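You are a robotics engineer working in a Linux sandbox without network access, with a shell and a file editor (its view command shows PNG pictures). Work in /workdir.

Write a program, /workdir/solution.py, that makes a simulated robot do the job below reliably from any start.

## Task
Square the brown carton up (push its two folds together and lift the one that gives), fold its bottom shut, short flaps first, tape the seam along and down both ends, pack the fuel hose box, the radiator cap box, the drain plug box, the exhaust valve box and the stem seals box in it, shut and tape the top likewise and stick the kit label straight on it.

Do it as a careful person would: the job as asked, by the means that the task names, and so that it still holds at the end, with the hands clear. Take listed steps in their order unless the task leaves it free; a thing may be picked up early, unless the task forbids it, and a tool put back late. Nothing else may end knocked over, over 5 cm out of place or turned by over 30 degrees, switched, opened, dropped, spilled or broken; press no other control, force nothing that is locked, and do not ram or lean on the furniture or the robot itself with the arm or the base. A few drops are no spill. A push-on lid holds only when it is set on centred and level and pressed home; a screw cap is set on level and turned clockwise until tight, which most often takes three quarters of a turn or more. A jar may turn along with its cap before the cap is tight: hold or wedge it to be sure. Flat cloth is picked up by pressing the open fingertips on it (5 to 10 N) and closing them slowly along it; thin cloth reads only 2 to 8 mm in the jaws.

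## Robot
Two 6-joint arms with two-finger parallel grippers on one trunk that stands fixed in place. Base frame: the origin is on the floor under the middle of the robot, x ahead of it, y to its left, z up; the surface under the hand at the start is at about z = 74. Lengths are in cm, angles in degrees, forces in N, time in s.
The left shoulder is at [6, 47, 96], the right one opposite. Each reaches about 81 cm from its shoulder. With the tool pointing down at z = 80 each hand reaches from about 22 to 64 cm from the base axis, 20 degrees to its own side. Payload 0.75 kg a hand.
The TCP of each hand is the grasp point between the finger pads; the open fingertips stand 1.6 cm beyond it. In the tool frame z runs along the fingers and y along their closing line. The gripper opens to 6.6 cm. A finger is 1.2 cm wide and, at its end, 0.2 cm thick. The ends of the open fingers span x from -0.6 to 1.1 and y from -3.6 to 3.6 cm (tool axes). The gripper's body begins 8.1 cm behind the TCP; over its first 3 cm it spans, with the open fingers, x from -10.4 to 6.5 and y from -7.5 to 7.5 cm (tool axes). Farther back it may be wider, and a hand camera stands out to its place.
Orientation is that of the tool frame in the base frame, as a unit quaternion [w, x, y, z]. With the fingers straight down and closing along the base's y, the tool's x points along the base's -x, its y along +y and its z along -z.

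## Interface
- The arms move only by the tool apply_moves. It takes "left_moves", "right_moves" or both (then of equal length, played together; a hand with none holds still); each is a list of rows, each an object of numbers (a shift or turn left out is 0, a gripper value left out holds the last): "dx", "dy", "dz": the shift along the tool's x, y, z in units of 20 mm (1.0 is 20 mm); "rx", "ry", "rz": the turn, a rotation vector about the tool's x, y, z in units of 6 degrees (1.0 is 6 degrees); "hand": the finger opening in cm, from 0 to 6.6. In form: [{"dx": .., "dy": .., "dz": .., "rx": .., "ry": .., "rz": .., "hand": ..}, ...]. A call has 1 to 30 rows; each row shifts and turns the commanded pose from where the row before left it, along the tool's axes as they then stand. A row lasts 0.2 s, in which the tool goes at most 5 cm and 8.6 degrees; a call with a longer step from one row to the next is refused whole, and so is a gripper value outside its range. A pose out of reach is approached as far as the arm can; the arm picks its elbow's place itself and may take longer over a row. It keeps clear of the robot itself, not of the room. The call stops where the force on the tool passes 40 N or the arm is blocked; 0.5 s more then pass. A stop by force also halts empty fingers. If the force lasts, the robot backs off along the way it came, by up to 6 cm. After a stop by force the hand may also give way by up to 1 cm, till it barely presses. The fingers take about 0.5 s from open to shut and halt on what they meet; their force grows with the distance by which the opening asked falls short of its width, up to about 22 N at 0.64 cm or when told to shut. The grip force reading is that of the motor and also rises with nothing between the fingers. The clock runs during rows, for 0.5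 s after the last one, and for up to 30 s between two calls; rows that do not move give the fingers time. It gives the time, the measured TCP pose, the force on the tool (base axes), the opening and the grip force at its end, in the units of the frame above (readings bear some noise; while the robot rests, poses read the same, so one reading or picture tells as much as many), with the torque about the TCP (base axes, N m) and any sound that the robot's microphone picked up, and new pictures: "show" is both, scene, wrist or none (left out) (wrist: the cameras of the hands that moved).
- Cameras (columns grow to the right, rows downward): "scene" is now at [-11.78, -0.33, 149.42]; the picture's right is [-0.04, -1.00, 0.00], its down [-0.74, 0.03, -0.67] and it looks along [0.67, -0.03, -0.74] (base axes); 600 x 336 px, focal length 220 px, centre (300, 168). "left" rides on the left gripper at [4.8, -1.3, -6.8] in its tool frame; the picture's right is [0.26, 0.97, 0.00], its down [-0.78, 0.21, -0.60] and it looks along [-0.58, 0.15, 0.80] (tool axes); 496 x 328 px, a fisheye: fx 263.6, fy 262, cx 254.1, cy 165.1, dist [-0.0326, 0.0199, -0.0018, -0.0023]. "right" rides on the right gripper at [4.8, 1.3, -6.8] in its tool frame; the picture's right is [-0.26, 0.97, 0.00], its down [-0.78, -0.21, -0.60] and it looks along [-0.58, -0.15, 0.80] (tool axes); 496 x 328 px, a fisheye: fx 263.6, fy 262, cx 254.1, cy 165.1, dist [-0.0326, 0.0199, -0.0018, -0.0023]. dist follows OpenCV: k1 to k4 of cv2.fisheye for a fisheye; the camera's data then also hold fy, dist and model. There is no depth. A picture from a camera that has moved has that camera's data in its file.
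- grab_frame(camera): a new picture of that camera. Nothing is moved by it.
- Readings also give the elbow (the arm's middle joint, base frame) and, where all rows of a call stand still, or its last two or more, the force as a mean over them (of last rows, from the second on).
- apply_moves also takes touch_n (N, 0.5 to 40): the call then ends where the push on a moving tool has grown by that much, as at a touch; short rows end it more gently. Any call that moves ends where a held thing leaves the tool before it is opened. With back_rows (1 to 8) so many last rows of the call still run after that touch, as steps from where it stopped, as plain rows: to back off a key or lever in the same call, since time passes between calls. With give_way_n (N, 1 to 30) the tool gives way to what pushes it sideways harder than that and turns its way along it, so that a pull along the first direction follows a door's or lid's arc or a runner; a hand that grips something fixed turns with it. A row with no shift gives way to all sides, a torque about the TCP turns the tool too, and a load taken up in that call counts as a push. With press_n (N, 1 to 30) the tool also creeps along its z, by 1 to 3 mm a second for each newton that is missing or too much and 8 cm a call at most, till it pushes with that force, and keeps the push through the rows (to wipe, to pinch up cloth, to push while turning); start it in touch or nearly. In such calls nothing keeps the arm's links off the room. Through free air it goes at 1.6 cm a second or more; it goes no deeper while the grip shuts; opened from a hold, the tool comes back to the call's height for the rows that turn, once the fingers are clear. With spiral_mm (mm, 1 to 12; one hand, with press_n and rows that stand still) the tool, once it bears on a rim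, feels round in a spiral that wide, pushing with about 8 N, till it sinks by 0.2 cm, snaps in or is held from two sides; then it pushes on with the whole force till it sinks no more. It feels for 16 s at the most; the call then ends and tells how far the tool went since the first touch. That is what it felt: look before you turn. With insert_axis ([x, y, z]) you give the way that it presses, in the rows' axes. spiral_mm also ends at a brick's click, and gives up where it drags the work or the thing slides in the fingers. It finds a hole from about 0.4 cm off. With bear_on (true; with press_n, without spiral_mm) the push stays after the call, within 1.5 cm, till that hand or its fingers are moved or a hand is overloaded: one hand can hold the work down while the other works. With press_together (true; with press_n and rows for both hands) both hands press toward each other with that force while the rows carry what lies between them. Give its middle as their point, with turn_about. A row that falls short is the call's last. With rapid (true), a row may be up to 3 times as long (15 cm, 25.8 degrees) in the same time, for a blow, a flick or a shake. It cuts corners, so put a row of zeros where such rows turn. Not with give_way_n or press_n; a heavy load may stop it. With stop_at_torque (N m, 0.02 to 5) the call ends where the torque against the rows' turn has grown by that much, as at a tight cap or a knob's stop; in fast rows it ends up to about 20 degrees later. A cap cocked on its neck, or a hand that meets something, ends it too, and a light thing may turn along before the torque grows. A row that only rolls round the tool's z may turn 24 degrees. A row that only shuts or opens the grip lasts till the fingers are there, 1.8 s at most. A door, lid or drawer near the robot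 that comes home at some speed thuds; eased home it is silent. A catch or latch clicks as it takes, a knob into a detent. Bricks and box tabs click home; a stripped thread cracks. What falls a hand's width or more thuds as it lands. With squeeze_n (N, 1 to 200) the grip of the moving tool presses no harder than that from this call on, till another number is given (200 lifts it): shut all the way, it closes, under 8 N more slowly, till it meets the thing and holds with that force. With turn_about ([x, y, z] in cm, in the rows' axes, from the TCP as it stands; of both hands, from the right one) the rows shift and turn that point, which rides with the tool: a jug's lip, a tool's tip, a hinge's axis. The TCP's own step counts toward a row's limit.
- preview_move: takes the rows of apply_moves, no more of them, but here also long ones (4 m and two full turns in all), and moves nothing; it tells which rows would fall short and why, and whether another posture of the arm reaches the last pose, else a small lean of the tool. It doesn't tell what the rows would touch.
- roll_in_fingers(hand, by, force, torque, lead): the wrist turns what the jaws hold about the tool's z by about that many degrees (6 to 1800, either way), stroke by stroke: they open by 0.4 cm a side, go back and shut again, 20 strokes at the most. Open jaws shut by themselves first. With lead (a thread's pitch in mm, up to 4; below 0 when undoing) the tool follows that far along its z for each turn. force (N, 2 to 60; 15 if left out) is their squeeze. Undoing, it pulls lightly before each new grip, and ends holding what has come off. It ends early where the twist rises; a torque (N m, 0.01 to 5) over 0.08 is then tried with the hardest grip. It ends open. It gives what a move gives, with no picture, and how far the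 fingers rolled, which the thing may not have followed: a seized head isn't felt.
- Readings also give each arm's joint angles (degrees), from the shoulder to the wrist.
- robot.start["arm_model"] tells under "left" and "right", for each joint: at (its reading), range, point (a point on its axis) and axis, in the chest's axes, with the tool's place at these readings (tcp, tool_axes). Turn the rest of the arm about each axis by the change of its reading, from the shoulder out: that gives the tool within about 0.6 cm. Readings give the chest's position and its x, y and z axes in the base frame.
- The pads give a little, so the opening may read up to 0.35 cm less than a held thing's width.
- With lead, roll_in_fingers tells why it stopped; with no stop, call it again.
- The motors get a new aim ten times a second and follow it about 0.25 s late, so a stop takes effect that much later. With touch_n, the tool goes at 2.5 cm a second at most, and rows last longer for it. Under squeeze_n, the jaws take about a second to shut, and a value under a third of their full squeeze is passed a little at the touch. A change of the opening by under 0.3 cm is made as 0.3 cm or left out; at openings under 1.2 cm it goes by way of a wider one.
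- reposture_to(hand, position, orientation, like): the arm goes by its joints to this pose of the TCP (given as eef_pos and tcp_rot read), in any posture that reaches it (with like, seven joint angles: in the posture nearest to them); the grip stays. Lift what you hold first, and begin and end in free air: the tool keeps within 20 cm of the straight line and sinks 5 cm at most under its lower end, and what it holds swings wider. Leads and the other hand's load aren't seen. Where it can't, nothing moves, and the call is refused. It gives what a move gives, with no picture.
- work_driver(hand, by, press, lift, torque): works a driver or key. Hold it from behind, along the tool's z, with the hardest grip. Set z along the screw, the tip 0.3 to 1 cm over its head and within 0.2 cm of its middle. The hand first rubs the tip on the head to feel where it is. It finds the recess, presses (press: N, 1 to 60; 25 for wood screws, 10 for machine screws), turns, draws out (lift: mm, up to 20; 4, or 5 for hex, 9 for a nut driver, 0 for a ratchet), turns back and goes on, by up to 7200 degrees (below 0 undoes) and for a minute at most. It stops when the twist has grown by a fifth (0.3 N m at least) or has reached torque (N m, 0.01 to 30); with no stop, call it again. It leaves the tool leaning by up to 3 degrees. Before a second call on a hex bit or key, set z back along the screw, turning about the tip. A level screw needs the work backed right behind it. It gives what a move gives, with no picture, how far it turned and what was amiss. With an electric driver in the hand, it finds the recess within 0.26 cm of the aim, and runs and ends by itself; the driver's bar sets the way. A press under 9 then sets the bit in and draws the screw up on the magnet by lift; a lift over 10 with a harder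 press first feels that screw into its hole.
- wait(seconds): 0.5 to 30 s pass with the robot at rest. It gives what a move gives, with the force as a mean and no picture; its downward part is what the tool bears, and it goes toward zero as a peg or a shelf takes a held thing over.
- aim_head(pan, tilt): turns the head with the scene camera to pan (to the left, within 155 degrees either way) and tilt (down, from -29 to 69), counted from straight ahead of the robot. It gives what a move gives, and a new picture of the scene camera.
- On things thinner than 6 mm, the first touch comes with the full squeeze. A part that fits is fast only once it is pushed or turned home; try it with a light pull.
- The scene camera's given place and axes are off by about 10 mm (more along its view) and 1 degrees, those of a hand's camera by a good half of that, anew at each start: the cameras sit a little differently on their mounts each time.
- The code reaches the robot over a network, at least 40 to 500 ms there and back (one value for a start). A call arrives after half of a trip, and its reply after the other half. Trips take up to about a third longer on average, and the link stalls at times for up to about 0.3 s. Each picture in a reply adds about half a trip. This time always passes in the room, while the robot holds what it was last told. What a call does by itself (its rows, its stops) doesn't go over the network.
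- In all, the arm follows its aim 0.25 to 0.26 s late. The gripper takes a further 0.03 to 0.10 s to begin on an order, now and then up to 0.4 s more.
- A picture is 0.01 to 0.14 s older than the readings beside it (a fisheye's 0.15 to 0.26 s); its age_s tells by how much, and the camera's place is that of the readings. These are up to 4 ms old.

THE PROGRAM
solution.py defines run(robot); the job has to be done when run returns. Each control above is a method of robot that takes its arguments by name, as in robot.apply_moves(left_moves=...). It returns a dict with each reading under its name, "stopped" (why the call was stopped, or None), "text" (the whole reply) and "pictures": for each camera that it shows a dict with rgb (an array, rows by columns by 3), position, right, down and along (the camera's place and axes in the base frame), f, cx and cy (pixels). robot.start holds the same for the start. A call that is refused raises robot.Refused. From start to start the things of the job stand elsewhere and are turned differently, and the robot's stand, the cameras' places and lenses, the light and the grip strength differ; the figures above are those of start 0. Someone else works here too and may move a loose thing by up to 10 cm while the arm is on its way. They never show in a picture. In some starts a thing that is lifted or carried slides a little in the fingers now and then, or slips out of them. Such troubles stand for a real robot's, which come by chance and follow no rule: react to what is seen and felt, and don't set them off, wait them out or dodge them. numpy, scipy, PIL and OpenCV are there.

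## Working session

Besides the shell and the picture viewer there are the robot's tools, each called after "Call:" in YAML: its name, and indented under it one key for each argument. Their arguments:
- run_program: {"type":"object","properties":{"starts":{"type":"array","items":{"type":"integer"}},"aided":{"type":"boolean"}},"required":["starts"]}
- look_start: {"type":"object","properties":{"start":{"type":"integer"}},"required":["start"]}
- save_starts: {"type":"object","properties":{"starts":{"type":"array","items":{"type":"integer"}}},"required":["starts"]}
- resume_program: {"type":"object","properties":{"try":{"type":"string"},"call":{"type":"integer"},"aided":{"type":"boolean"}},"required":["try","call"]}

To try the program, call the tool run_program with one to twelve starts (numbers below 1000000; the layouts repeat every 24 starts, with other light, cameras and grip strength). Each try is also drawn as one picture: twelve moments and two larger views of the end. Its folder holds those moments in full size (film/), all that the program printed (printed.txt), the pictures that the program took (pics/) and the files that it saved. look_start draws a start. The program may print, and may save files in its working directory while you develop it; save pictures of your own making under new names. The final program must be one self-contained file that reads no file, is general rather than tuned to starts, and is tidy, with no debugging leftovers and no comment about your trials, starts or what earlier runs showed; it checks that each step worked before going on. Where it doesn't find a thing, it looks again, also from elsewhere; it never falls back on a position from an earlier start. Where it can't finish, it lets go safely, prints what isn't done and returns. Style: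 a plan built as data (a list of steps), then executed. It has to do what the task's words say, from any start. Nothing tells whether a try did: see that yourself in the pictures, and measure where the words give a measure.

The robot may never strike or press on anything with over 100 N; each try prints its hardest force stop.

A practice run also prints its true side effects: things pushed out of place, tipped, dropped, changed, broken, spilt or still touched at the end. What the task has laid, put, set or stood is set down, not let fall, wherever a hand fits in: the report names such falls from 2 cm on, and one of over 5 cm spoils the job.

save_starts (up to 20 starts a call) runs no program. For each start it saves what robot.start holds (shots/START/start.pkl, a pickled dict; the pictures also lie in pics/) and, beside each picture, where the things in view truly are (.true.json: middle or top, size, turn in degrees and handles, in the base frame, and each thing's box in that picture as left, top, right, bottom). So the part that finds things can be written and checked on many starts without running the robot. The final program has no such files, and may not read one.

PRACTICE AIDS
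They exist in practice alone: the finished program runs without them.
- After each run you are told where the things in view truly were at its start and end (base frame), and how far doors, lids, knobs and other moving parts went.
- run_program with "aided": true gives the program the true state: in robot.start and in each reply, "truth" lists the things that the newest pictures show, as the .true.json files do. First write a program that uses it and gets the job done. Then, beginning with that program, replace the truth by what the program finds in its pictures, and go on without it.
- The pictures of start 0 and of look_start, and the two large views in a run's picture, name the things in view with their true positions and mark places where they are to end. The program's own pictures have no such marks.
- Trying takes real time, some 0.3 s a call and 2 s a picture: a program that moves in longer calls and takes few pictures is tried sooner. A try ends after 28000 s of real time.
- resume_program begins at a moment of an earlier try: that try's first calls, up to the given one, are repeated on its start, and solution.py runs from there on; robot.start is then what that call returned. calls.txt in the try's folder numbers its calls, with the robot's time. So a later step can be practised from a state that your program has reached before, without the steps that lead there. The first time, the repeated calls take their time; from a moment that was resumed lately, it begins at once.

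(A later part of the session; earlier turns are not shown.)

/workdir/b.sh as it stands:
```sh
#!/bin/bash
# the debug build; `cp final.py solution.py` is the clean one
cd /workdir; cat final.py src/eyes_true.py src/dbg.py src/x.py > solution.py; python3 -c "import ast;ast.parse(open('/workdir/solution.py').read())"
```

View /workdir/v/a.png

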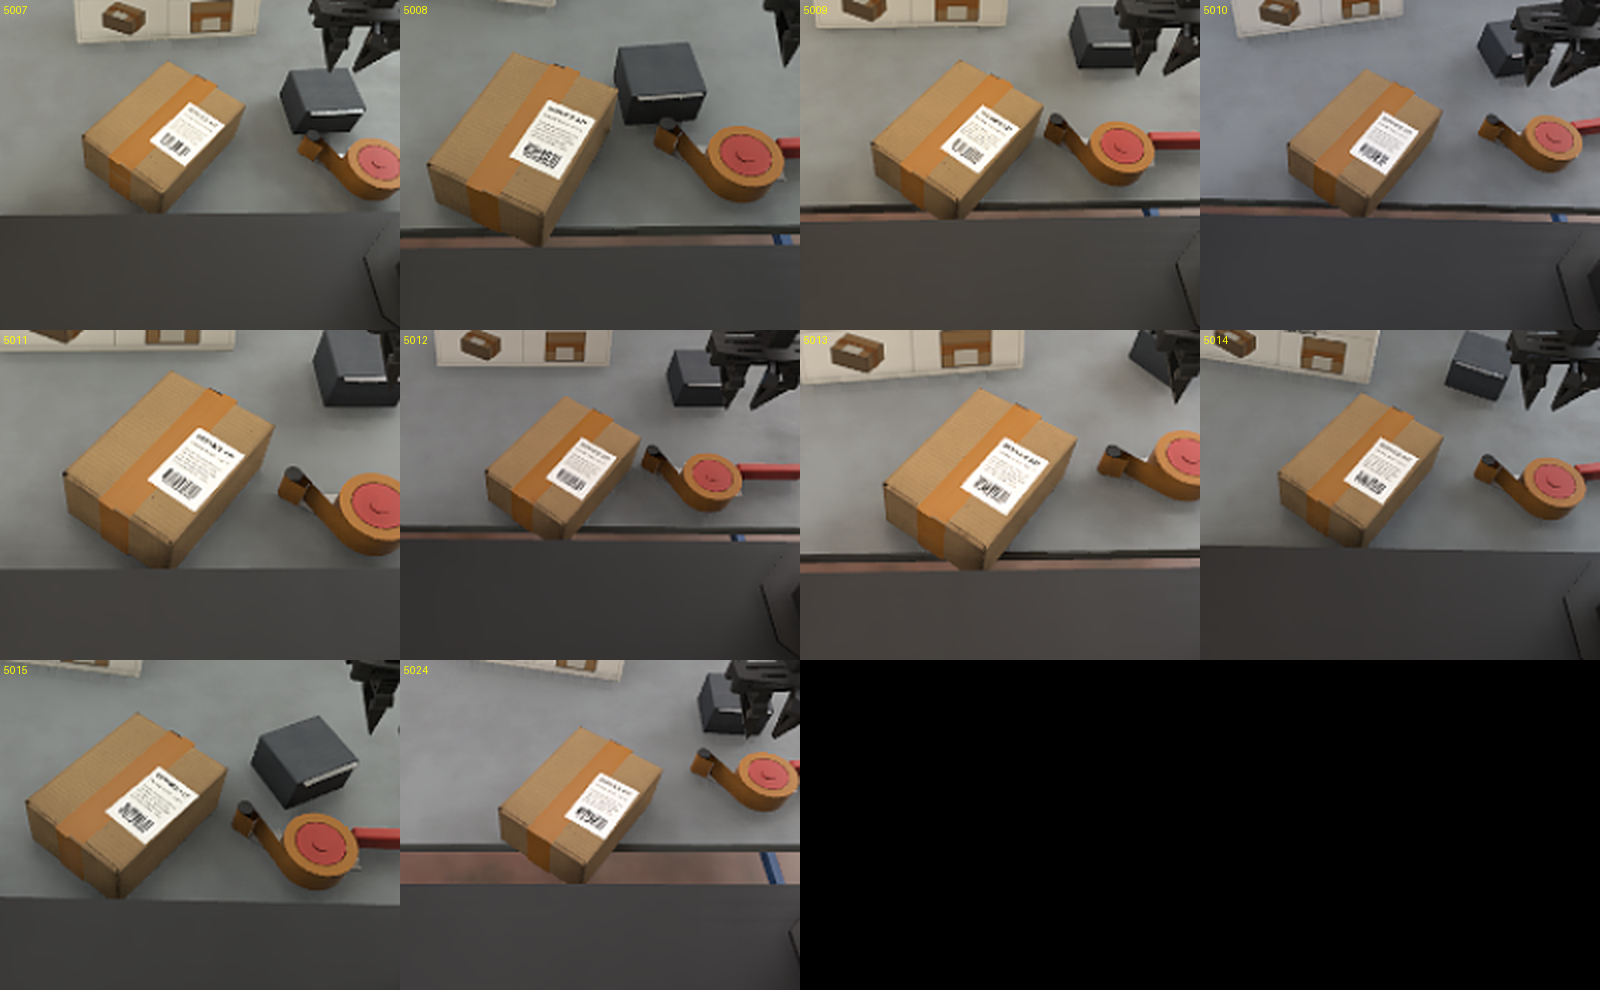

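```bash
cd /workdir && sed -n 1,4p runs/136_start5015/calls.txt | cut -c1-250; sed -n '/^# -* after a trouble/,$p' final.py
```

```text
1 1.2 s aim_head
2 2.4 s reposture_to
3 4.1 s reposture_to
4 6.3 s apply_moves
# ---------------------------------------------------------------- after a trouble

def back_off(rig, hand):
    """Opens a hand a little and draws it back and up."""
    rig.grip({hand: min(OPEN, rig.opening(hand) + 2)})
    back = rig.aim[hand].back(5)
    rig.escape(hand, back + np.clip(102 - back.p[2], 0, 10) * Z)


def withdraw(job):
    """After a trouble: puts down what the hands hold, takes them clear and looks at the carton anew."""
    rig = job.rig
    rig.rebase()
    if rig.load['right'] and holds_gun(rig):
        away = unit((rig.aim['right'].p - job.carton.pose.p) * (1, 1, 0))
        rig.escape('right', rig.aim['right'] + (1.5 * away + 2 * Z))
        rig.escape('right', rig.aim['right'] + vec(-3, -3, 10))
        back_off(rig, 'left')
        rig.unwind('left', READY['left'])
        rig.unwind('right', beside_carton(job))
        lay_gun_down(job)
    if job.taken_at and 1.5 < rig.opening('left') < 6:
        rig.move({'left': rig.aim['left'] + max(0, 98 - rig.aim['left'].p[2]) * Z}, speed=8)
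        set_box_down(job, job.taken_at)
    rig.load['right'], job.taken_at = 0, None
    empty = ['left'] if job.has_label else HANDS
    for hand in empty:
        back_off(rig, hand)
    for hand in empty:
        rig.unwind(hand, READY[hand])
    if job.has_label:
        rig.move({'right': straight(rig.aim['right'] + 6 * Z, over_feeder(job.label))})
    if job.carton:
        if max(job.carton.upper('long')) > 70:
            job.outcomes.append(job.carton.folded(dict(zip(PAIRS['long'], np.minimum(job.carton.upper('long'), 53)))))
        elif job.carton.stands and job.carton.end == 'bottom':
            job.outcomes += [Carton(job.carton.pose, square) for square in (90, 55)]
        job.see_carton()


def give_up(job):
    """Sets down what a hand may still hold, right where it is, and takes the hands clear."""
    rig = job.rig
    for hand in HANDS:
        with suppress(Trouble, rig.robot.Refused):
            at = rig.aim[hand]
            if 1.5 < rig.opening(hand) < 6 and (rig.load[hand] or hand == 'left' and job.taken_at):
                rig.press(lambda depth: {hand: at + -depth * Z}, 1, at.p[2] - TABLE - TIP, 1)
        with suppress(Trouble, rig.robot.Refused):
            rig.grip({hand: OPEN})
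            rig.load[hand] = 0
            back_off(rig, hand)


# ---------------------------------------------------------------- the plan

# A step is an action and its arguments; done(job) tells after a trouble whether the part is done all the same.
Part = namedtuple('Part', 'name steps done', defaults=[None])
TAPING = [(hold_seam,), (take_gun,), (tape_far_end,), (tape_along_seam,), (tape_near_end,), (tear_tape_off,),
          (lay_gun_down,), (check_tape,)]
PLAN = [
    Part('look over the table', [(survey,)]),
    Part('make room for the carton', [(make_room,)]),
    Part('square the carton up', [(slide_flat,), (break_open,), (stand_up,), (true_up,)]),
    Part('shut and tape its bottom', [(turn_for_taping,), (true_up,), (break_short_creases,),
                                      (fold_short_flaps, HANDS), (push_long_flaps, HANDS, 0), *TAPING], is_taped),
    Part('turn it over', [(roll_over, 0), (roll_over, 1), (spread_flaps, 'long'), (spread_flaps, 'short')]),
    *[Part(f'pack the {name}', [(pack, name)], partial(is_packed, name)) for name in PACKING],
    Part('shut and tape its top', [(turn_for_taping,), (fold_short_flaps, ['right']), (fold_long_top_flaps,),
                                   *TAPING], is_taped),
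    Part('lay the label on it', [(take_label,), (lay_label,)], is_labelled),
    Part('press the label on', [(press_label,)]),
    Part('put the tape gun back', [(put_gun_back,)]),
]
ATTEMPTS = 6


def carry_out(job, part):
    """Runs the steps of one part of the plan, from the first again after a trouble; tells whether it got done."""
    for attempt in range(ATTEMPTS + 1):
        try:
            if attempt:
                withdraw(job)
                if part.done and part.done(job):
                    return True
            if attempt < ATTEMPTS:
                for action, *args in part.steps:
                    action(job, *args)
                return True
        except Exception as trouble:
            print(f'Trouble trying to {part.name}: {trouble}.')
    return False


def run(robot):
    job = Job(robot)
    for number, part in enumerate(PLAN):
        if not carry_out(job, part):
            give_up(job)
            return print(f'Not done: {"; ".join(part.name for part in PLAN[number:])}.')
    print('The job is done.')
```

```bash
cd /workdir && sed -n '/^# -* the arms/,/^# -* the shapes/p' final.py
```

```text
# ---------------------------------------------------------------- the arms

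DOWN = frame(-Z, x=-X)
TIP = 1.6
OPEN = 6.6
LONGEST_ROW = 4.8, 8.3
SHOULDER = {'left': vec(6, 47, 96), 'right': vec(6, -47, 96)}
MIRROR = {'left': -1, 'right': 1}
UPPER_ARM, FOREARM, WRIST_TO_TCP, CRANK = 30.585, 30.0, 19.98, 11.227
JOINT_RANGE = np.array([[-175, 175], [-104, 70], [16, 178], [-175, 175], [-105, 126], [-175, 175]], float)
PARKED = {hand: Pose([22, 64 * s, 102], rot(Z, 30 * s) @ DOWN) for hand, s in SIDE.items()}
READY = {hand: Pose([32, 32 * s, 102], DOWN) for hand, s in SIDE.items()}


def tip_at(point, R):
    """The TCP pose that has the fingertips at this point."""
    return Pose(point, R).back(TIP)


def leaning(toward, tilt, camera=-1):
    """The tool pointing down and `toward` a level direction, its camera under it (-1) or over it (1)."""
    return frame(toward * sin(tilt) - Z * cos(tilt), x=camera * (toward * cos(tilt) + Z * sin(tilt)))


def joints_for(hand, pose, like=None):
    """The six joint angles for a TCP pose (wrist posture nearest to `like`), or None."""
    wrist = pose.back(WRIST_TO_TCP).p - SHOULDER[hand]
    d = np.linalg.norm(wrist)
    if not 8 < d < UPPER_ARM + FOREARM:
        return None
    swing = heading(wrist)
    lean = heading((wrist[2], np.hypot(*wrist[:2])))
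    upper = lean - CRANK - np.degrees(np.arccos((UPPER_ARM**2 + d * d - FOREARM**2) / (2 * UPPER_ARM * d)))
    fore = lean + np.degrees(np.arccos((FOREARM**2 + d * d - UPPER_ARM**2) / (2 * FOREARM * d)))
    M = (rot(Z, swing) @ rot(Y, fore)).T @ pose.R
    roll, bend, spin = heading(M[:, 2]), np.degrees(np.arccos(np.clip(M[2, 2], -1, 1))), heading((-M[2, 0], M[2, 1]))
    m = MIRROR[hand]
    q = vec(m * swing, upper, fore - upper, m * roll, bend, m * spin)
    if like is not None and abs(wrap(q[3] - like[3])) > 90:
        q[3:] = wrap(q[3] + 180), -bend, wrap(q[5] + 180)
    if like is not None:
        q[[3, 5]] = like[[3, 5]] + wrap(q[[3, 5]] - like[[3, 5]])
    return q


def pose_for(hand, q):
    """The TCP pose at these joint angles."""
    m = MIRROR[hand]
    swing = rot(Z, m * q[0])
    fore = swing @ rot(Y, q[1] + q[2])
    wrist = SHOULDER[hand] + UPPER_ARM * swing @ rot(Y, q[1] + CRANK) @ Z + FOREARM * fore @ Z
    return Pose(wrist, fore @ rot(Z, m * q[3]) @ rot(Y, q[4]) @ rot(Z, m * q[5])).back(-WRIST_TO_TCP)


def within_reach(hand, pose):
    """The pose, leant about the fingertips as far as it takes to keep the elbow bent."""
    tips = pose.back(-TIP).p
    for lean in range(35):
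        leant = pose.turned(np.cross(pose.R[:, 2], tips - SHOULDER[hand]), lean, tips)
        if np.linalg.norm(leant.back(WRIST_TO_TCP).p - SHOULDER[hand]) < 59.5 and joints_for(hand, leant)[1] < 66:
            return leant
    return pose


def swing(hand, start, goal, steps=12):
    """The poses on the way from start to goal when all joints turn evenly."""
    a, b = (joints_for(hand, within_reach(hand, pose)) for pose in (start, goal))
    if a is None or b is None:
        raise Trouble(f'the {hand} hand cannot reach {np.round(goal.p)}')
    return [pose_for(hand, a + (b - a) * (i + 1) / steps) for i in range(steps)]


def joint_room(q):
    """How many degrees the joints stay off their nearest limit."""
    return -99.0 if q is None else float(min((q - JOINT_RANGE[:, 0]).min(), (JOINT_RANGE[:, 1] - q).min()))


def sag_and_friction(hand, q, load):
    """Per joint, in degrees: how far gravity bends it off its command, and how far friction holds it back."""
    m = MIRROR[hand]
    fore = rot(Z, m * q[0]) @ rot(Y, q[1] + q[2])
    tool = pose_for(hand, q).R[:, 2]
    levers = vec(sin(q[1] + CRANK), sin(q[1] + q[2]), tool @ rot(Z, m * q[0]) @ X)
    shoulder = levers @ (vec(1.13, 0.68, 0.29) + load * vec(0.29, 0.29, 0.19))
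    elbow = levers @ (vec(0, 0.44, 0) + load * vec(0, 0.29, 0.19))
    droop = np.cross(Z, tool)
    sag = vec(0, shoulder, elbow, 0.4 * m * droop @ fore[:, 2], 0.13 * droop @ fore @ rot(Z, m * q[3]) @ Y, 0)
    return sag, vec(0.15, 0.35 + 0.48 * abs(shoulder), 0.1 + 0.8 * abs(elbow), 0.15, 0.15, 0.15)


def lifting_steps(hand, a, b):
    """How many steps the shoulder needs to lift a load from one pose to another; stretched out, it is slow."""
    start, end = joints_for(hand, a), joints_for(hand, b)
    if start is None or end is None:
        return 1
    return (start[1] - end[1]) / np.interp(sag_and_friction(hand, start, 1)[0][1], (1.5, 1.9, 2.25), (6, 1.8, 0.5))


def in_step(paths, shift, turn, loaded=()):
    """Cuts the hands' paths into equally many short steps; wide turns go the way that suits the wrist's joints."""
    steps = {hand: [] for hand in paths}
    for leg in range(1, max(map(len, paths.values()))):
        ends = {hand: (path[min(leg, len(path)) - 1], path[min(leg, len(path) - 1)]) for hand, path in paths.items()}
        needs = [max(np.divide(a.gap(b), (shift, turn))) for a, b in ends.values()]
        needs += [lifting_steps(hand, *ends[hand]) for hand in loaded]
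        count = max(1, int(np.ceil(max(needs) - 1e-6)))
        for hand, (a, b) in ends.items():
            line = [a.toward(b, (i + 1) / count) for i in range(count)]
            turns = swing(hand, a, b, count) if a.gap(b)[1] > 25 else line
            steps[hand] += [Pose(at.p, turned.R) for at, turned in zip(line, turns)]
    return steps


class Rig:
    """The robot, driven by absolute poses; the commands lead the soft joints by their sag and friction."""

    def __init__(self, robot):
        self.robot, self.reply = robot, robot.start
        self.load = dict.fromkeys(HANDS, 0.0)
        self.zero = {hand: np.zeros(6) for hand in HANDS}
        self.heard = ''
        self.aim = {hand: self.pose(hand) for hand in HANDS}
        self.sent = dict(self.aim)
        self.lead = {hand: np.zeros(6) for hand in HANDS}

    def rebase(self):
        """Commands both hands anew to where they stand."""
        for hand in HANDS:
            try:
                self.anchor(hand, self.pose(hand), self.joints(hand))
            except self.robot.Refused:
                self.aim[hand], self.sent[hand] = self.pose(hand), self.correction(hand).inv() @ self.pose(hand)

    def correction(self, hand):
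        """The motion from where the motors read the hand to where it is."""
        return pose_for(hand, self.joints(hand)) @ pose_for(hand, self.joints(hand) - self.zero[hand]).inv()

    def pose(self, hand):
        w, x, y, z = self.reply[hand + '_tcp_rot']
        return self.correction(hand) @ Pose(self.reply[hand + '_eef_pos'], Rotation.from_quat([x, y, z, w]).as_matrix())

    def joints(self, hand):
        return np.delete(self.reply[hand + '_joint angles'], 2) + self.zero[hand]

    def opening(self, hand):
        return self.reply[hand + '_gripper_width']

    def lag(self, hand):
        """By how much something holds the hand back from its aim."""
        return self.pose(hand).p - self.aim[hand].p

    def anchor(self, hand, pose, like=None):
        """Goes to a pose in free air by an absolute command, from which later rows count."""
        q = joints_for(hand, pose, like) - self.zero[hand]
        sent = pose_for(hand, q - sag_and_friction(hand, q, self.load[hand])[0])
        x, y, z, w = Rotation.from_matrix(sent.R).as_quat()
        self.reply = self.robot.reposture_to(hand=hand, position=sent.p.tolist(), orientation=[w, x, y, z],
                                             like=np.insert(q, 2, 0).tolist())
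        self.aim[hand], self.sent[hand], self.lead[hand] = pose, sent, np.zeros(6)

    def _command(self, hand, track):
        """The commands that make the hand follow a track of poses."""
        q, commands = joints_for(hand, self.aim[hand], self.joints(hand)), []
        for pose in track:
            before, q = q, joints_for(hand, pose, q)
            if q is not None and abs(q[5]) < 190:
                q[5] = np.clip(q[5], -172.5, 172.5)
            if joint_room(q) < min(2, joint_room(before) - 0.1):
                raise Trouble(f'the {hand} hand cannot reach {np.round(pose.p)}')
            sag, friction = sag_and_friction(hand, q, self.load[hand])
            self.lead[hand] = np.clip(self.lead[hand] + (q - before) / 0.25, -1, 1)
            commands.append(pose_for(hand, q - self.zero[hand] - sag + friction * self.lead[hand]))
        return commands

    def move(self, paths, speed=15.0, spin=35.0, grip=None, rest=0, **options):
        """Leads each hand of `paths` through its poses, in step."""
        paths = {hand: [self.aim[hand]] + [within_reach(hand, pose) for pose in np.atleast_1d(path)]
                 for hand, path in paths.items()}
        tracks = in_step(paths, 0.2 * speed, 0.2 * spin)
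        leads = {hand: self._command(hand, tracks[hand]) for hand in paths}
        commands = in_step({hand: [self.sent[hand]] + lead + lead[-1:] * rest for hand, lead in leads.items()},
                           *LONGEST_ROW, [hand for hand in paths if self.load[hand]])
        rows = {}
        for hand, poses in commands.items():
            poses = [self.sent[hand]] + poses
            rows[hand] = [self._row(a.inv() @ b, (grip or {}).get(hand)) for a, b in zip(poses, poses[1:])]
            self.aim[hand], self.sent[hand] = paths[hand][-1], poses[-1]
        self.heard, openings = '', {hand: self.opening(hand) for hand in paths}
        for first in range(0, len(poses) - 1, 30):
            moves = {hand + '_moves': rows[hand][first:first + 30] for hand in rows}
            self.reply = self.robot.apply_moves(**moves, **options)
            self.heard += ' '.join(line for line in self.reply['text'].splitlines() if line.startswith('heard'))
            stop = self.reply['stopped']
            if 'short by' in self.reply['text'] and not stop:
                self.rebase()
                short = max(self.aim[hand].gap(path[-1])[0] for hand, path in paths.items())
                return require(short < 2.5, 'a pose is out of reach')
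            if stop:
                self.rebase()
                row = first + int(re.search(r'row (\d+)', stop)[1])
                gaps = [[sum(pose.gap(commands[hand][row - 1])) for pose in leads[hand]] for hand in paths]
                done = np.sum(gaps, axis=0).argmin()
                if 'left the tool' in stop:
                    if not grip and any(self.opening(hand) <= max(0.1, openings[hand] / 2) for hand in paths):
                        raise Slip('the held thing slipped out')
                else:
                    sagged = all(np.hypot(*(self.aim[hand].p - tracks[hand][done].p)[:2]) < 4 for hand in paths)
                    require('blocked;' in stop and sagged and speed > 1.5, f'a move was stopped: {stop}')
                    speed, spin = 1.5, 6
                remaining = {hand: track[done:] for hand, track in tracks.items()}
                return self.move(remaining, speed=speed, spin=spin, grip=grip, rest=rest, **options)

    def swing_to(self, hand, goal, *further, **options):
        """Brings a hand to a goal with all its joints turning evenly, and straight on through further poses."""
        self.move({hand: swing(hand, self.aim[hand], goal) + list(further)}, **options)

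    def escape(self, hand, pose):
        """Moves a hand toward a pose, as far as its joints allow."""
        q = joints_for(hand, self.aim[hand], self.joints(hand))
        goal = joints_for(hand, within_reach(hand, pose), q)
        if goal is not None:
            goal = np.clip(goal, *(JOINT_RANGE + (4, -4)).T)
            self.move({hand: [pose_for(hand, q + share * (goal - q)) for share in np.linspace(0.1, 1, 10)]}, speed=8)

    def unwind(self, hand, pose):
        """Brings a hand through free air to a pose, from whatever posture its wrist is in."""
        q = self.joints(hand)
        if q[4] > 10 and abs(q[[3, 5]]).max() < 160:
            return self.swing_to(hand, pose, spin=25)
        try:
            self.anchor(hand, pose)
        except self.robot.Refused:
            self.escape(hand, self.aim[hand] + vec(8, 20 * np.sign(SHOULDER[hand][1]), 4))
            self.anchor(hand, pose)

    def press(self, poses, depth, limit, strain):
        """Moves the hands to poses(depth), deeper and deeper till they are held back by `strain`; returns the depth."""
        while True:
            here, deeper = poses(depth), poses(depth + 1)
            self.move(here, speed=4)
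            held = np.mean([self.lag(hand) @ (here[hand].p - deeper[hand].p) for hand in here])
            if held > strain - 0.15 or depth >= limit:
                return depth
            depth = min(limit, depth + strain + 0.15 - max(held, 0))

    def lower(self, hand, pose, doubt):
        """Sets a held thing down at a pose, or where it meets something up to `doubt` higher."""
        try:
            self.press(lambda depth: {hand: pose + -depth * Z}, -doubt, 0, 0.7)
        except Trouble:
            if self.pose(hand).gap(pose)[0] > 3:
                raise

    @staticmethod
    def _row(step, opening):
        row = dict(zip(('dx', 'dy', 'dz', 'rx', 'ry', 'rz'), map(float, [*step.p / 2, *turn_vector(step.R) / 6])))
        return row if opening is None else {**row, 'hand': float(opening)}

    def grip(self, openings, **options):
        self.move({hand: self.aim[hand] for hand in openings}, grip=openings, rest=1, **options)


# ---------------------------------------------------------------- the shapes of the things
```

View /workdir/runs/136_start5015/film.png

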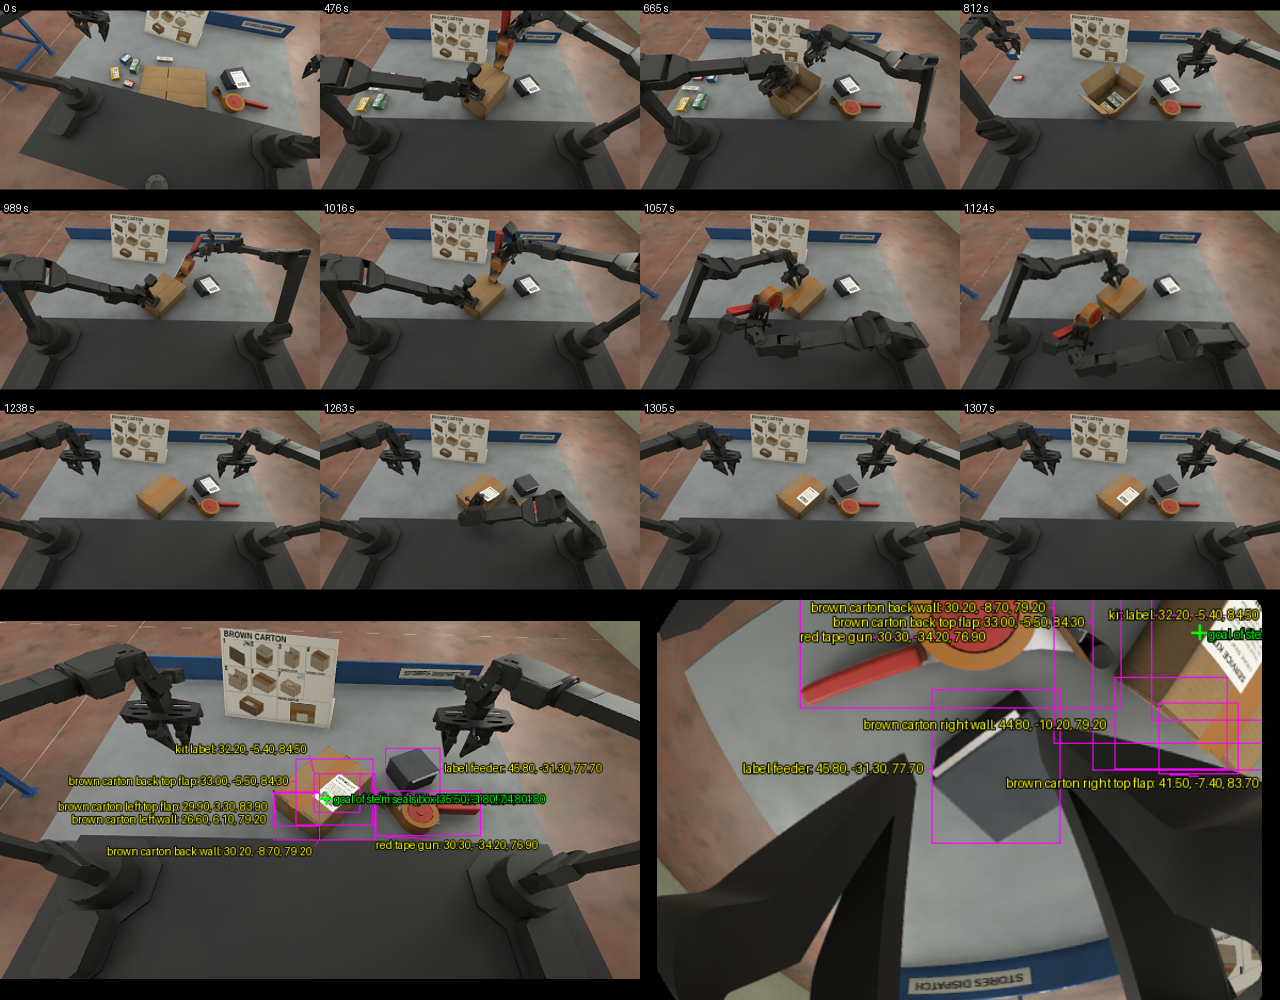

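```bash
cd /workdir && awk '$2>1105 && $2<1242' runs/136_start5015/calls.txt | cut -c1-60 | paste - - - | column -t | cut -c1-160; ls runs/136_start5015/pics | tail -30 | grep png | tr '\n' ' '
```

```text
649_scene.png 657_scene.png 658_scene.png 660_right.png 662_scene.png 663_scene.png 665_scene.png 668_right.png 673_scene.png 676_scene.png 685_scene.png 686_scene.png 697_scene.png 698_scene.png 699_scene.png bash: column: command not found
```

```bash
cd /workdir && sed -n '/^# -* taping/,/^# -* turning over/p' final.py
```

```text
# ---------------------------------------------------------------- taping

ROLLER_AT_WALL = LENGTH / 2 + 0.2 + ROLLER
# The stretches of the seam that must be under tape, measured along it from its middle.
TAPE_RUNS = {'far end': (-17.4, -13), 'seam': (-11.5, 11.5), 'near end': (13.2, 17.6)}


def gun_grip(pitch):
    """The hand on the tape gun's handle; the gun's axes: origin in the roller, y to the handle, z along the roller."""
    return Pose([3.3, 18.3, 0], frame([0, -cos(pitch), -sin(pitch)], x=[0, -sin(pitch), cos(pitch)]))


def rolling(top, point, lean):
    """The gun along the seam, leaning ahead, its roller at this point in the deck's axes."""
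    return top @ Pose(point, frame(Y, y=[sin(lean), 0, cos(lean)]))


def beside_carton(job):
    """The right hand holding the gun upright, clear of the carton."""
    return rolling(deck(job.carton), (-5, 0, 8), 0) @ gun_grip(46) + -14 * Y


def holds_gun(rig):
    return 1.6 < rig.opening('right') < 3.2


def take_gun(job):
    """Picks the tape gun up by its handle and brings it, upright, to the carton's far end."""
    rig = job.rig
    for _ in range(4):
        grip = job.gun @ gun_grip(55)
        rig.swing_to('right', grip.back(10) + 8 * Z, grip.back(7), grip={'right': OPEN})
        seen = job.eyes.near_gun(job.gun)
        if seen and seen.gap(job.gun)[0] < 4:
            job.gun, grip = seen, seen @ gun_grip(55)
            rig.move({'right': [grip.back(5), grip]}, speed=6)
            rig.grip({'right': 0}, squeeze_n=200)
            rig.load['right'] = 1
            with suppress(Slip):
                rig.move({'right': grip + 20 * Z}, speed=5)
            if holds_gun(rig):
                job.hold = gun_grip(46)
                at_carton = rolling(deck(job.carton), (-18, 0, 4), -10) @ job.hold
                return rig.swing_to('right', at_carton, spin=25)
            rig.load['right'] = 0
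        rig.move({'right': swing('right', rig.aim['right'] + 5 * Z, PARKED['right'])}, grip={'right': OPEN})
        job.see_gun()
    raise Trouble('the tape gun could not be picked up')


def sight_gun(job):
    """Sees how the gun now sits in the hand, and where the carton is."""
    require(holds_gun(job.rig), 'the tape gun slipped out of the hand')
    job.hold = job.eyes.held_gun(job.hold)
    job.carton = job.eyes.slid_carton(job.carton)
    require(near(job.hold, gun_grip(46), 2.4, 22), 'the tape gun has slid in the hand')


def sight_roller(job, point, inward):
    """Where the roller is that presses on the face through a point; the touch tells its distance from the head."""
    job.carton = job.eyes.slid_carton(job.carton)
    top = deck(job.carton)
    roller = (job.rig.pose('right') @ job.eyes.held_gun(job.hold).inv()).p
    sight, normal = roller - job.eyes.head, top.R @ inward
    return roller + sight * ((top @ point - roller) @ normal) / (sight @ normal)


def carry_gun(job, *stages):
    """Moves the gun over the seam, through stages (x, z, lean) in the deck's axes."""
    way = [rolling(deck(job.carton), (x, 0, z), lean) @ job.hold for x, z, lean in stages]
    job.rig.move({'right': way}, speed=7, spin=25)


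def brace(job, shift):
    """Leans the left hand's hold on the carton along the seam, against the roller's push."""
    job.rig.move({'left': job.rig.aim['left'] + shift * deck(job.carton).R[:, 0]}, speed=4)


def hold_beside_seam(job, y=-6, tilt=45):
    """Moves the left hand off the seam, to hold the carton by one flap; held upright, its pads grip the card."""
    rig, top = job.rig, deck(job.carton)
    beside = tip_at([0, y, 0], leaning(Y, tilt))
    turn = rig.aim['left'].gap(top @ beside)[1]
    if turn > 15:
        around = [top @ astride_seam(-9, 4), top @ (beside + vec(3, -5, 4))] if turn > 45 else []
        rig.move({'left': [rig.aim['left'] + 6 * Z, *around, top @ beside + 3 * Z]}, speed=10, grip={'left': 3})
        rig.press(lambda depth: {'left': top @ beside + -depth * Z}, 1, 3.5, 2.6)


def stroke(job, way, inward, lean, strain, lead=0):
    """Rolls the gun along a way in the deck's axes; every 2 cm of tape that stick are heard to rip off the roll."""
    rig, way = job.rig, np.array(way, float)
    rig.move({'right': rolling(deck(job.carton), way[0] - 2 * inward, lean) @ job.hold}, speed=5, spin=25)
    sight_gun(job)
    first, drift = deck(job.carton), lead * unit(way[0] - way[1])

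    def gun(point, depth):
        top = deck(job.carton)
        depth += inward @ (top.inv() @ first.p)
        return {'right': rolling(top, point - drift + inward * depth, lean) @ job.hold}

    def miss(point):
        off = deck(job.carton).inv() @ sight_roller(job, point, inward) - point
        return np.clip(off - inward * (off @ inward), -1.5, 1.5)
    for _ in range(3):
        rig.move(gun(way[0], -1.2), speed=5, spin=25)
        depth = rig.press(partial(gun, way[0]), 1, 4, strain)
        require(rig.lag('right') @ first.R @ inward < -strain / 3, 'the roller does not meet the carton')
        off = miss(way[0])
        drift += off
        if abs(off @ Y) < 0.8:
            break
    for leg, (start, end) in enumerate(zip(way, way[1:])):
        if leg:
            hold_beside_seam(job, -6)
        for harder in (0, 0.3, 0.6):
            if harder:
                rig.move(gun(start, depth + harder), speed=3)
            if harder or leg:
                drift += 0.6 * miss(start)
            rig.move(gun(start, depth + harder), speed=3)
            rig.move(gun(end, depth + harder), speed=1.6)
            rips = rig.heard.count('rip')
            if rips >= round(np.linalg.norm(end - start) / 2):
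                break
        require(rips, 'the tape does not stick')
    rig.move(gun(way[-1], -1.5), speed=5)


def tape_far_end(job):
    """Rolls the tape up the far wall."""
    if 'far end' in job.bare:
        sight_gun(job)
        carry_gun(job, (-17, 2, -15), (-16, -3, -25))
        brace(job, -1)
        stroke(job, [(-ROLLER_AT_WALL, 0, z) for z in (-4.9, -0.9)], X, -33, 1.5)
        carry_gun(job, (-14, 3, -20))
        brace(job, 1)


def tape_along_seam(job):
    """Rolls the tape along the seam, toward the robot."""
    if 'seam' in job.bare:
        lead = 0.8 if job.carton.end == 'bottom' else 0
        stroke(job, [(x, 0, ROLLER) for x in (-11, -3, 3, 11)], -Z, 8, 1.4, lead)


def tape_near_end(job):
    """Rolls the tape down the near wall and draws the gun away from it."""
    if 'near end' in job.bare:
        hold_beside_seam(job)
        carry_gun(job, (14.5, 4, 15), (15, 3, 55))
        hold_beside_seam(job, -3.5, 20)
        sight_gun(job)
        brace(job, 1.5)
        stroke(job, [(ROLLER_AT_WALL, 0, z) for z in (-0.9, -4.7)], -X, 55, 1)
        brace(job, -1.5)
        carry_gun(job, (18, -3, 35), (24, 1, 20), (22, 10, 0))


def tear_tape_off(job):
    """Takes the gun clear of the carton and lets go of the flaps."""
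    rig, clear = job.rig, beside_carton(job)
    above = rig.aim['right'] + max(0, clear.p[2] - 3 - rig.aim['right'].p[2]) * Z
    rig.move({'right': [above, above + 7 * deck(job.carton).R[:, 1], clear]})
    job.hold = job.eyes.held_gun(job.hold)
    rig.move({'left': [rig.aim['left'] + 6 * Z, READY['left']]})


def lay_gun_down(job):
    """Lays the tape gun back where it was found."""
    rig = job.rig
    grip = job.gun_home @ Pose(job.hold.p, gun_grip(55).R)
    rig.swing_to('right', grip + 20 * Z, grip + 8 * Z, speed=12, spin=25)
    rig.lower('right', grip, 0.5)
    rig.load['right'] = 0
    rig.grip({'right': OPEN})
    rig.move({'right': [grip.back(8)] + swing('right', grip.back(10) + 8 * Z, PARKED['right'])})
    job.see_gun()
    rig.move({'right': READY['right']}, speed=22)


def gun_is_home(job):
    job.see_gun()
    return near(job.gun @ HUB, job.gun_home @ HUB, 3.5, 15)


def put_gun_back(job):
    """Returns the tape gun to its place if it came to lie elsewhere."""
    rig = job.rig
    if not gun_is_home(job):
        take_gun(job)
        rig.move({'right': [rig.aim['right'] + 6 * Z, beside_carton(job)]})
        sight_gun(job)
        lay_gun_down(job)
        require(gun_is_home(job), 'the tape gun is not in its place')


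def is_taped(job):
    """Whether tape runs along the whole upper seam and down both ends; notes where it doesn't."""
    rig, top = job.rig, deck(job.see_carton())
    job.bare = set(TAPE_RUNS)
    if min(job.carton.upper('long')) > 70:
        rig.swing_to('right', top @ Pose([-21, 9, 6], rot(Z, -30) @ DOWN), rest=2)
        shares = {'far end': job.eyes.taped('right', top, *TAPE_RUNS['far end'])}
        rig.swing_to('right', READY['right'])
        shares |= {name: job.eyes.taped('scene', top, *TAPE_RUNS[name]) for name in ('seam', 'near end')}
        enough = dict.fromkeys(shares, 0.8 if job.tapings < 2 else 0.5) | {'seam': 0.8}
        job.bare = {name for name in shares if shares[name] < enough[name]}
    return not job.bare


def check_tape(job):
    job.tapings += 1
    require(is_taped(job), f'tape is lacking on the {" and the ".join(sorted(job.bare))}')


# ---------------------------------------------------------------- turning over and packing
```

```bash
cd /workdir && awk '$2>1105 && $2<1242 {printf "%s %s %s | ", $1,$2,substr($4,1,6)}' runs/136_start5015/calls.txt; echo; ls runs/136_start5015/pics | grep png | tail -40 | tr '\n' ' '; cat pm.py; cat runs/136_start5015/pics/649_scene.json | head -c 600
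```

```text
569 1106.8 apply_ | 570 1109.7 apply_ | 571 1110.5 repost | 572 1111.4 repost | 573 1115.9 apply_ | 574 1116.7 repost | 575 1117.5 repost | 576 1118.4 repost | 577 1119.2 repost | 578 1121.8 apply_ | 579 1124.1 apply_ | 580 1124.9 repost | 581 1125.7 repost | 582 1130.2 apply_ | 583 1131.1 repost | 584 1131.9 repost | 585 1132.7 repost | 586 1133.5 repost | 587 1136.8 apply_ | 588 1139.0 apply_ | 589 1139.9 repost | 590 1140.7 repost | 591 1145.2 apply_ | 592 1146.1 repost | 593 1146.9 repost | 594 1147.7 repost | 595 1148.6 repost | 596 1151.2 apply_ | 597 1153.9 apply_ | 598 1154.7 repost | 599 1155.6 repost | 600 1162.4 apply_ | 601 1164.8 apply_ | 602 1166.0 apply_ | 603 1168.9 apply_ | 604 1175.5 apply_ | 605 1177.3 apply_ | 606 1184.0 apply_ | 607 1188.0 apply_ | 608 1194.6 apply_ | 609 1197.6 apply_ | 610 1200.2 apply_ | 611 1201.1 apply_ | 612 1202.1 apply_ | 613 1206.3 apply_ | 614 1206.4 grab_f | 615 1208.9 apply_ | 616 1210.1 apply_ | 617 1212.8 apply_ | 618 1213.8 apply_ | 619 1216.4 apply_ | 620 1219.4 apply_ | 621 1222.4 apply_ | 622 1222.5 grab_f | 623 1224.6 grab_f | 624 1231.9 apply_ | 625 1232.0 grab_f | 626 1237.5 apply_ | 627 1237.7 grab_f | 628 1237.8 grab_f | 629 1240.1 apply_ | 630 1240.2 grab_f | 
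524_scene.png 528_scene.png 529_right.png 530_scene.png 537_right.png 538_scene.png 539_scene.png 543_scene.png 544_right.png 545_scene.png 552_scene.png 553_right.png 554_scene.png 557_scene.png 558_right.png 559_scene.png 567_right.png 568_scene.png 569_scene.png 572_right.png 573_scene.png 574_scene.png 578_scene.png 579_right.png 580_scene.png 649_scene.png 657_scene.png 658_scene.png 660_right.png 662_scene.png 663_scene.png 665_scene.png 668_right.png 673_scene.png 676_scene.png 685_scene.png 686_scene.png 697_scene.png 698_scene.png 699_scene.png #!/usr/bin/env python3
# pm.py RUN N N ...: the program's pictures nearest to these numbers -> v/a.png
import sys,glob,cv2,numpy as np,os
fs={int(os.path.basename(f).split('_')[0]):f for f in glob.glob(f'/workdir/runs/{sys.argv[1]}/pics/*.png')}
ims=[]
for n in sys.argv[2:]:
    k=min(fs,key=lambda k:abs(k-int(n))); im=cv2.imread(fs[k]); im=cv2.resize(im[20:260,110:490] if 'scene' in fs[k] else im[::-1,::-1],(420,272),interpolation=cv2.INTER_CUBIC)
    cv2.putText(im,os.path.basename(fs[k]),(3,12),0,.45,(0,255,255)); ims.append(im)
while len(ims)%3 and len(ims)>3: ims.append(ims[0]*0)
cv2.imwrite('/workdir/v/a.png',np.vstack([np.hstack(ims[i:i+3]) for i in range(0,len(ims),3)]))
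{"position": [-12.88, 0.02, 148.06], "right": [0.0015, -1.0, 0.0], "down": [-0.838, -0.0012, -0.5457], "along": [0.5457, 0.0008, -0.838], "f": 257.1, "cx": 300.0, "cy": 168.0, "age_s": 0.041}
```

```bash
cd /workdir && ./b.sh && cat src/dbg.py | head -120
```

```text
from scipy.optimize import least_squares
import pickle, glob, os, sys, types, copy, traceback
np.set_printoptions(precision=1, suppress=True, linewidth=200)
KNOWN = ('stopped','text','clock','truth','pictures','chest position','chest axes','head pan, tilt','stops so far')
Rig.force = lambda s, hand: np.array(s.reply[hand + '_force'])
def rep(g, tag, hands=HANDS):
    print(tag, end=' ')
    for h in ([hands] if isinstance(hands,str) else hands):
        print(f'{h[0]} e', g.lag(h).round(1), 'F', g.force(h).round().astype(int), 'w%.1f' % g.opening(h), end='  ')
    print(g.heard, g.reply['stopped'] or '')
def truth(g):
    return {n.replace('brown carton ', ''): t for n, t in g.robot.truth.items()}
def snap(g, *cams):
    for c in cams or ('scene',): g.robot.grab_frame(camera=c)
def _key(r): return (r['clock'], tuple(r['left_eef_pos']), tuple(r['right_eef_pos']))
class Spy:
    def __init__(s, robot):
        s._r = robot; s.start = s.last = robot.start; s.Refused = robot.Refused; s.n = 0; s.job = None; s.step = 0
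        s.truth = {t['name']: t for t in robot.start.get('truth', [])}
    def __reduce__(s): return (int, ())
    def dump(s):
        with open('state3.pkl', 'ab') as f: pickle.dump((_key(s.last), s.n, s.step, s.truth, pickle.dumps(s.job)), f)
    def __getattr__(s, name):
        f = getattr(s._r, name)
        def call(**kw):
            was = s.last; r = f(**kw); s.n += 1
            if 'left_eef_pos' in r: s.last = r
            PICS.update(r.get('pictures') or {})
            if r.get('stopped') and not ('left the tool' in r['stopped'] and 'fold_short_flaps' in [l.name for l in traceback.extract_stack()]):
                print('   !! stop at call', s.n, r['stopped'][11:75])
                if 'blocked' in r['stopped']:
                    h = 'left' if 'left hand' in r['stopped'] else 'right'; n = int(re.search(r'row (\d+)', r['stopped'])[1])
                    if len(kw[h + '_moves']) < 30:
                        P = s.job.rig.sent[h]; L = [P.p]
                        for w in kw[h + '_moves'][::-1]: P = P @ Pose(2 * vec(w['dx'], w['dy'], w['dz']), turn_matrix(6 * vec(w['rx'], w['ry'], w['rz']))).inv(); L.insert(0, P.p)
                        print('     cmd', *L[max(0, n - 4):n + 1], 'was', was[h + '_eef_pos'], 'is', r[h + '_eef_pos'], r[h + '_force'], round(r['clock'] - was['clock'], 1))
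            if 'short' in r.get('text', ''): print('   !! short at call', s.n, [l[-110:] for l in r['text'].split('\n') if 'short' in l])
            new = {t['name']: t for t in r.get('truth', [])}
            if sum('carton' in n for n in new) >= 4: s.truth = {n: t for n, t in s.truth.items() if 'carton' not in n}
            s.truth.update(new)
            return r
        return call
def mark(job, name=''):
    spy = job.rig.robot; spy.dump(); print(f'@{spy.n} t{spy.last["clock"]:.0f} {name}')
def states(fn):
    with open(fn, 'rb') as f:
        while True:
            try: yield pickle.load(f)
            except EOFError: break
def picklable():
    m = types.ModuleType('sol'); m.__dict__.update(globals()); sys.modules['sol'] = m
    for v in list(globals().values()):
        if isinstance(v, type) and v.__module__ == Spy.__module__ and v is not Spy: v.__module__ = 'sol'
def run(robot):
    picklable()
    spy = Spy(robot); job = None
    if robot.start['clock'] > 0:
        k = _key(robot.start); best = None
        for fn in sorted(glob.glob('../*/state3.pkl'))[::-1][:400]:
            for e in states(fn):
                d = abs(e[0][0] - k[0]) * 0.01 + np.abs(np.array(e[0][1:]) - np.array(k[1:])).sum()
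                if best is None or d < best[0] - 1e-9: best = (d, e, fn)
            if best and best[0] < 1e-6: break
        print('resumed', best[0], best[1][1:3], best[2])
        _, spy.n, spy.step, spy.truth, blob = best[1]; job = pickle.loads(blob); job.rig.robot = spy
    spy.job = job = job or Job(spy); job.__dict__.setdefault('has_label', False)
    if JUMP: spy.step = [f[0].startswith(JUMP) for f in FLAT].index(True)
    fails = {}; prepare(job)
    def where(e): return ' '.join(f'{l.name}:{l.lineno}' for l in traceback.extract_tb(e.__traceback__) if l.name not in ('run', 'require', 'move', 'call', '_traced', '_traced2', '_command'))
    try:
        while spy.step < len(FLAT) and not any(f[0].startswith(UNTIL) for f in FLAT[:spy.step + 1]):
            name, first, action, *args = FLAT[spy.step]
            try: action(job, *args); spy.step += 1; mark(job, name)
            except (Trouble, spy.Refused) as e:
                print('TROUBLE', where(e), str(e)[:110]); fails[first] = fails.get(first, 0) + 1
                part = PLAN[int(name.split()[0])]; done = False
                for _ in range(2):
                    try: withdraw(job); done = bool(part.done and part.done(job)); break
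                    except (Trouble, spy.Refused) as e: print('TROUBLE', where(e), str(e)[:110])
                spy.step = first + done * len(part.steps); mark(job, 'withdrawn')
                if not done and fails[first] >= TRIES: print('GAVE UP'); give_up(job); return
        extra(job); print('DONE')
    except Exception: print('CRASH', traceback.format_exc()[-900:])
    finally: print('END call', spy.n, ' ' * 3000)
FLAT = []; TRIES = 5
for _i, (_, _steps, _) in enumerate(PLAN): FLAT += [(f'{_i} {s[0].__name__}' + ''.join(' ' + a for a in s[1:] if isinstance(a, str)), len(FLAT), *s) for s in _steps]

def true_carton(g):
    T = truth(g) if not isinstance(g, dict) else g
    sq = [T[w + ' wall']['now'] if w != 'back' else 180 - T['back wall']['now'] for w in WALLS if w + ' wall' in T]
    fl = {(w, e): T[f'{w} {e} flap']['now'] for w in WALLS for e in ENDS if f'{w} {e} flap' in T}
    c = Carton(Pose(), sq[0] if sq else 90, fl); A = []; B = []
    if 'brown carton' in T: A.append(c.wall('front')[0]); B.append(T['brown carton']['centre'])
    for w in WALLS:
        if w + ' wall' in T: A.append(c.wall(w)[0]); B.append(T[w + ' wall']['centre'])
    for (w, e) in fl:
        h, al, d, _ = c.flap(w, e); t = T[f'{w} {e} flap']
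        A += [h, h + d * FLAP / 2]; B += [t['pivot'], t['centre']]
    if len(A) < 4: return None
    A = np.array(A); B = np.array(B)
    R = Rotation.align_vectors(B - B.mean(0), A - A.mean(0))[0].as_matrix()
    c.pose = Pose(B.mean(0) - R @ A.mean(0), R); c.res = np.abs(c.pose @ A - B).max(); c.seen = fl; c.sq_seen = bool(sq)
    return c
def cstr(c):
    seen = getattr(c, 'seen', c.flaps)
    f = lambda e: ' '.join(f'{w[0]}{c.flaps[w, e]:.0f}' for w in WALLS if (w, e) in seen and abs(c.flaps[w, e]) > 2)
    return f'p {c.pose.p} yaw {heading(c.pose.R[:,0]):.0f} tilt {np.degrees(np.arccos(np.clip(c.pose.R[2,2],-1,1))):.0f} sq {c.square:.0f} B[{f("bottom")}] T[{f("top")}]'
def tr(g, *names):
    snap(g); T = truth(g); c = true_carton(g)
    s = cstr(c) if c else 'no carton'
    for n in names:
        if n in T: s += f' | {n[:8]} ' + ' '.join(str(v) for k, v in T[n].items() if k in ('centre', 'yaw', 'tilt'))
    print('     T:', s)
def true_gun(g, guess):
    t=truth(g).get('red tape gun')
    if not t: return None
    def f(x):
        P=Pose(guess.p+x[:3],turn_matrix(x[3:])@guess.R)
        m=-P.R[:,1]
```

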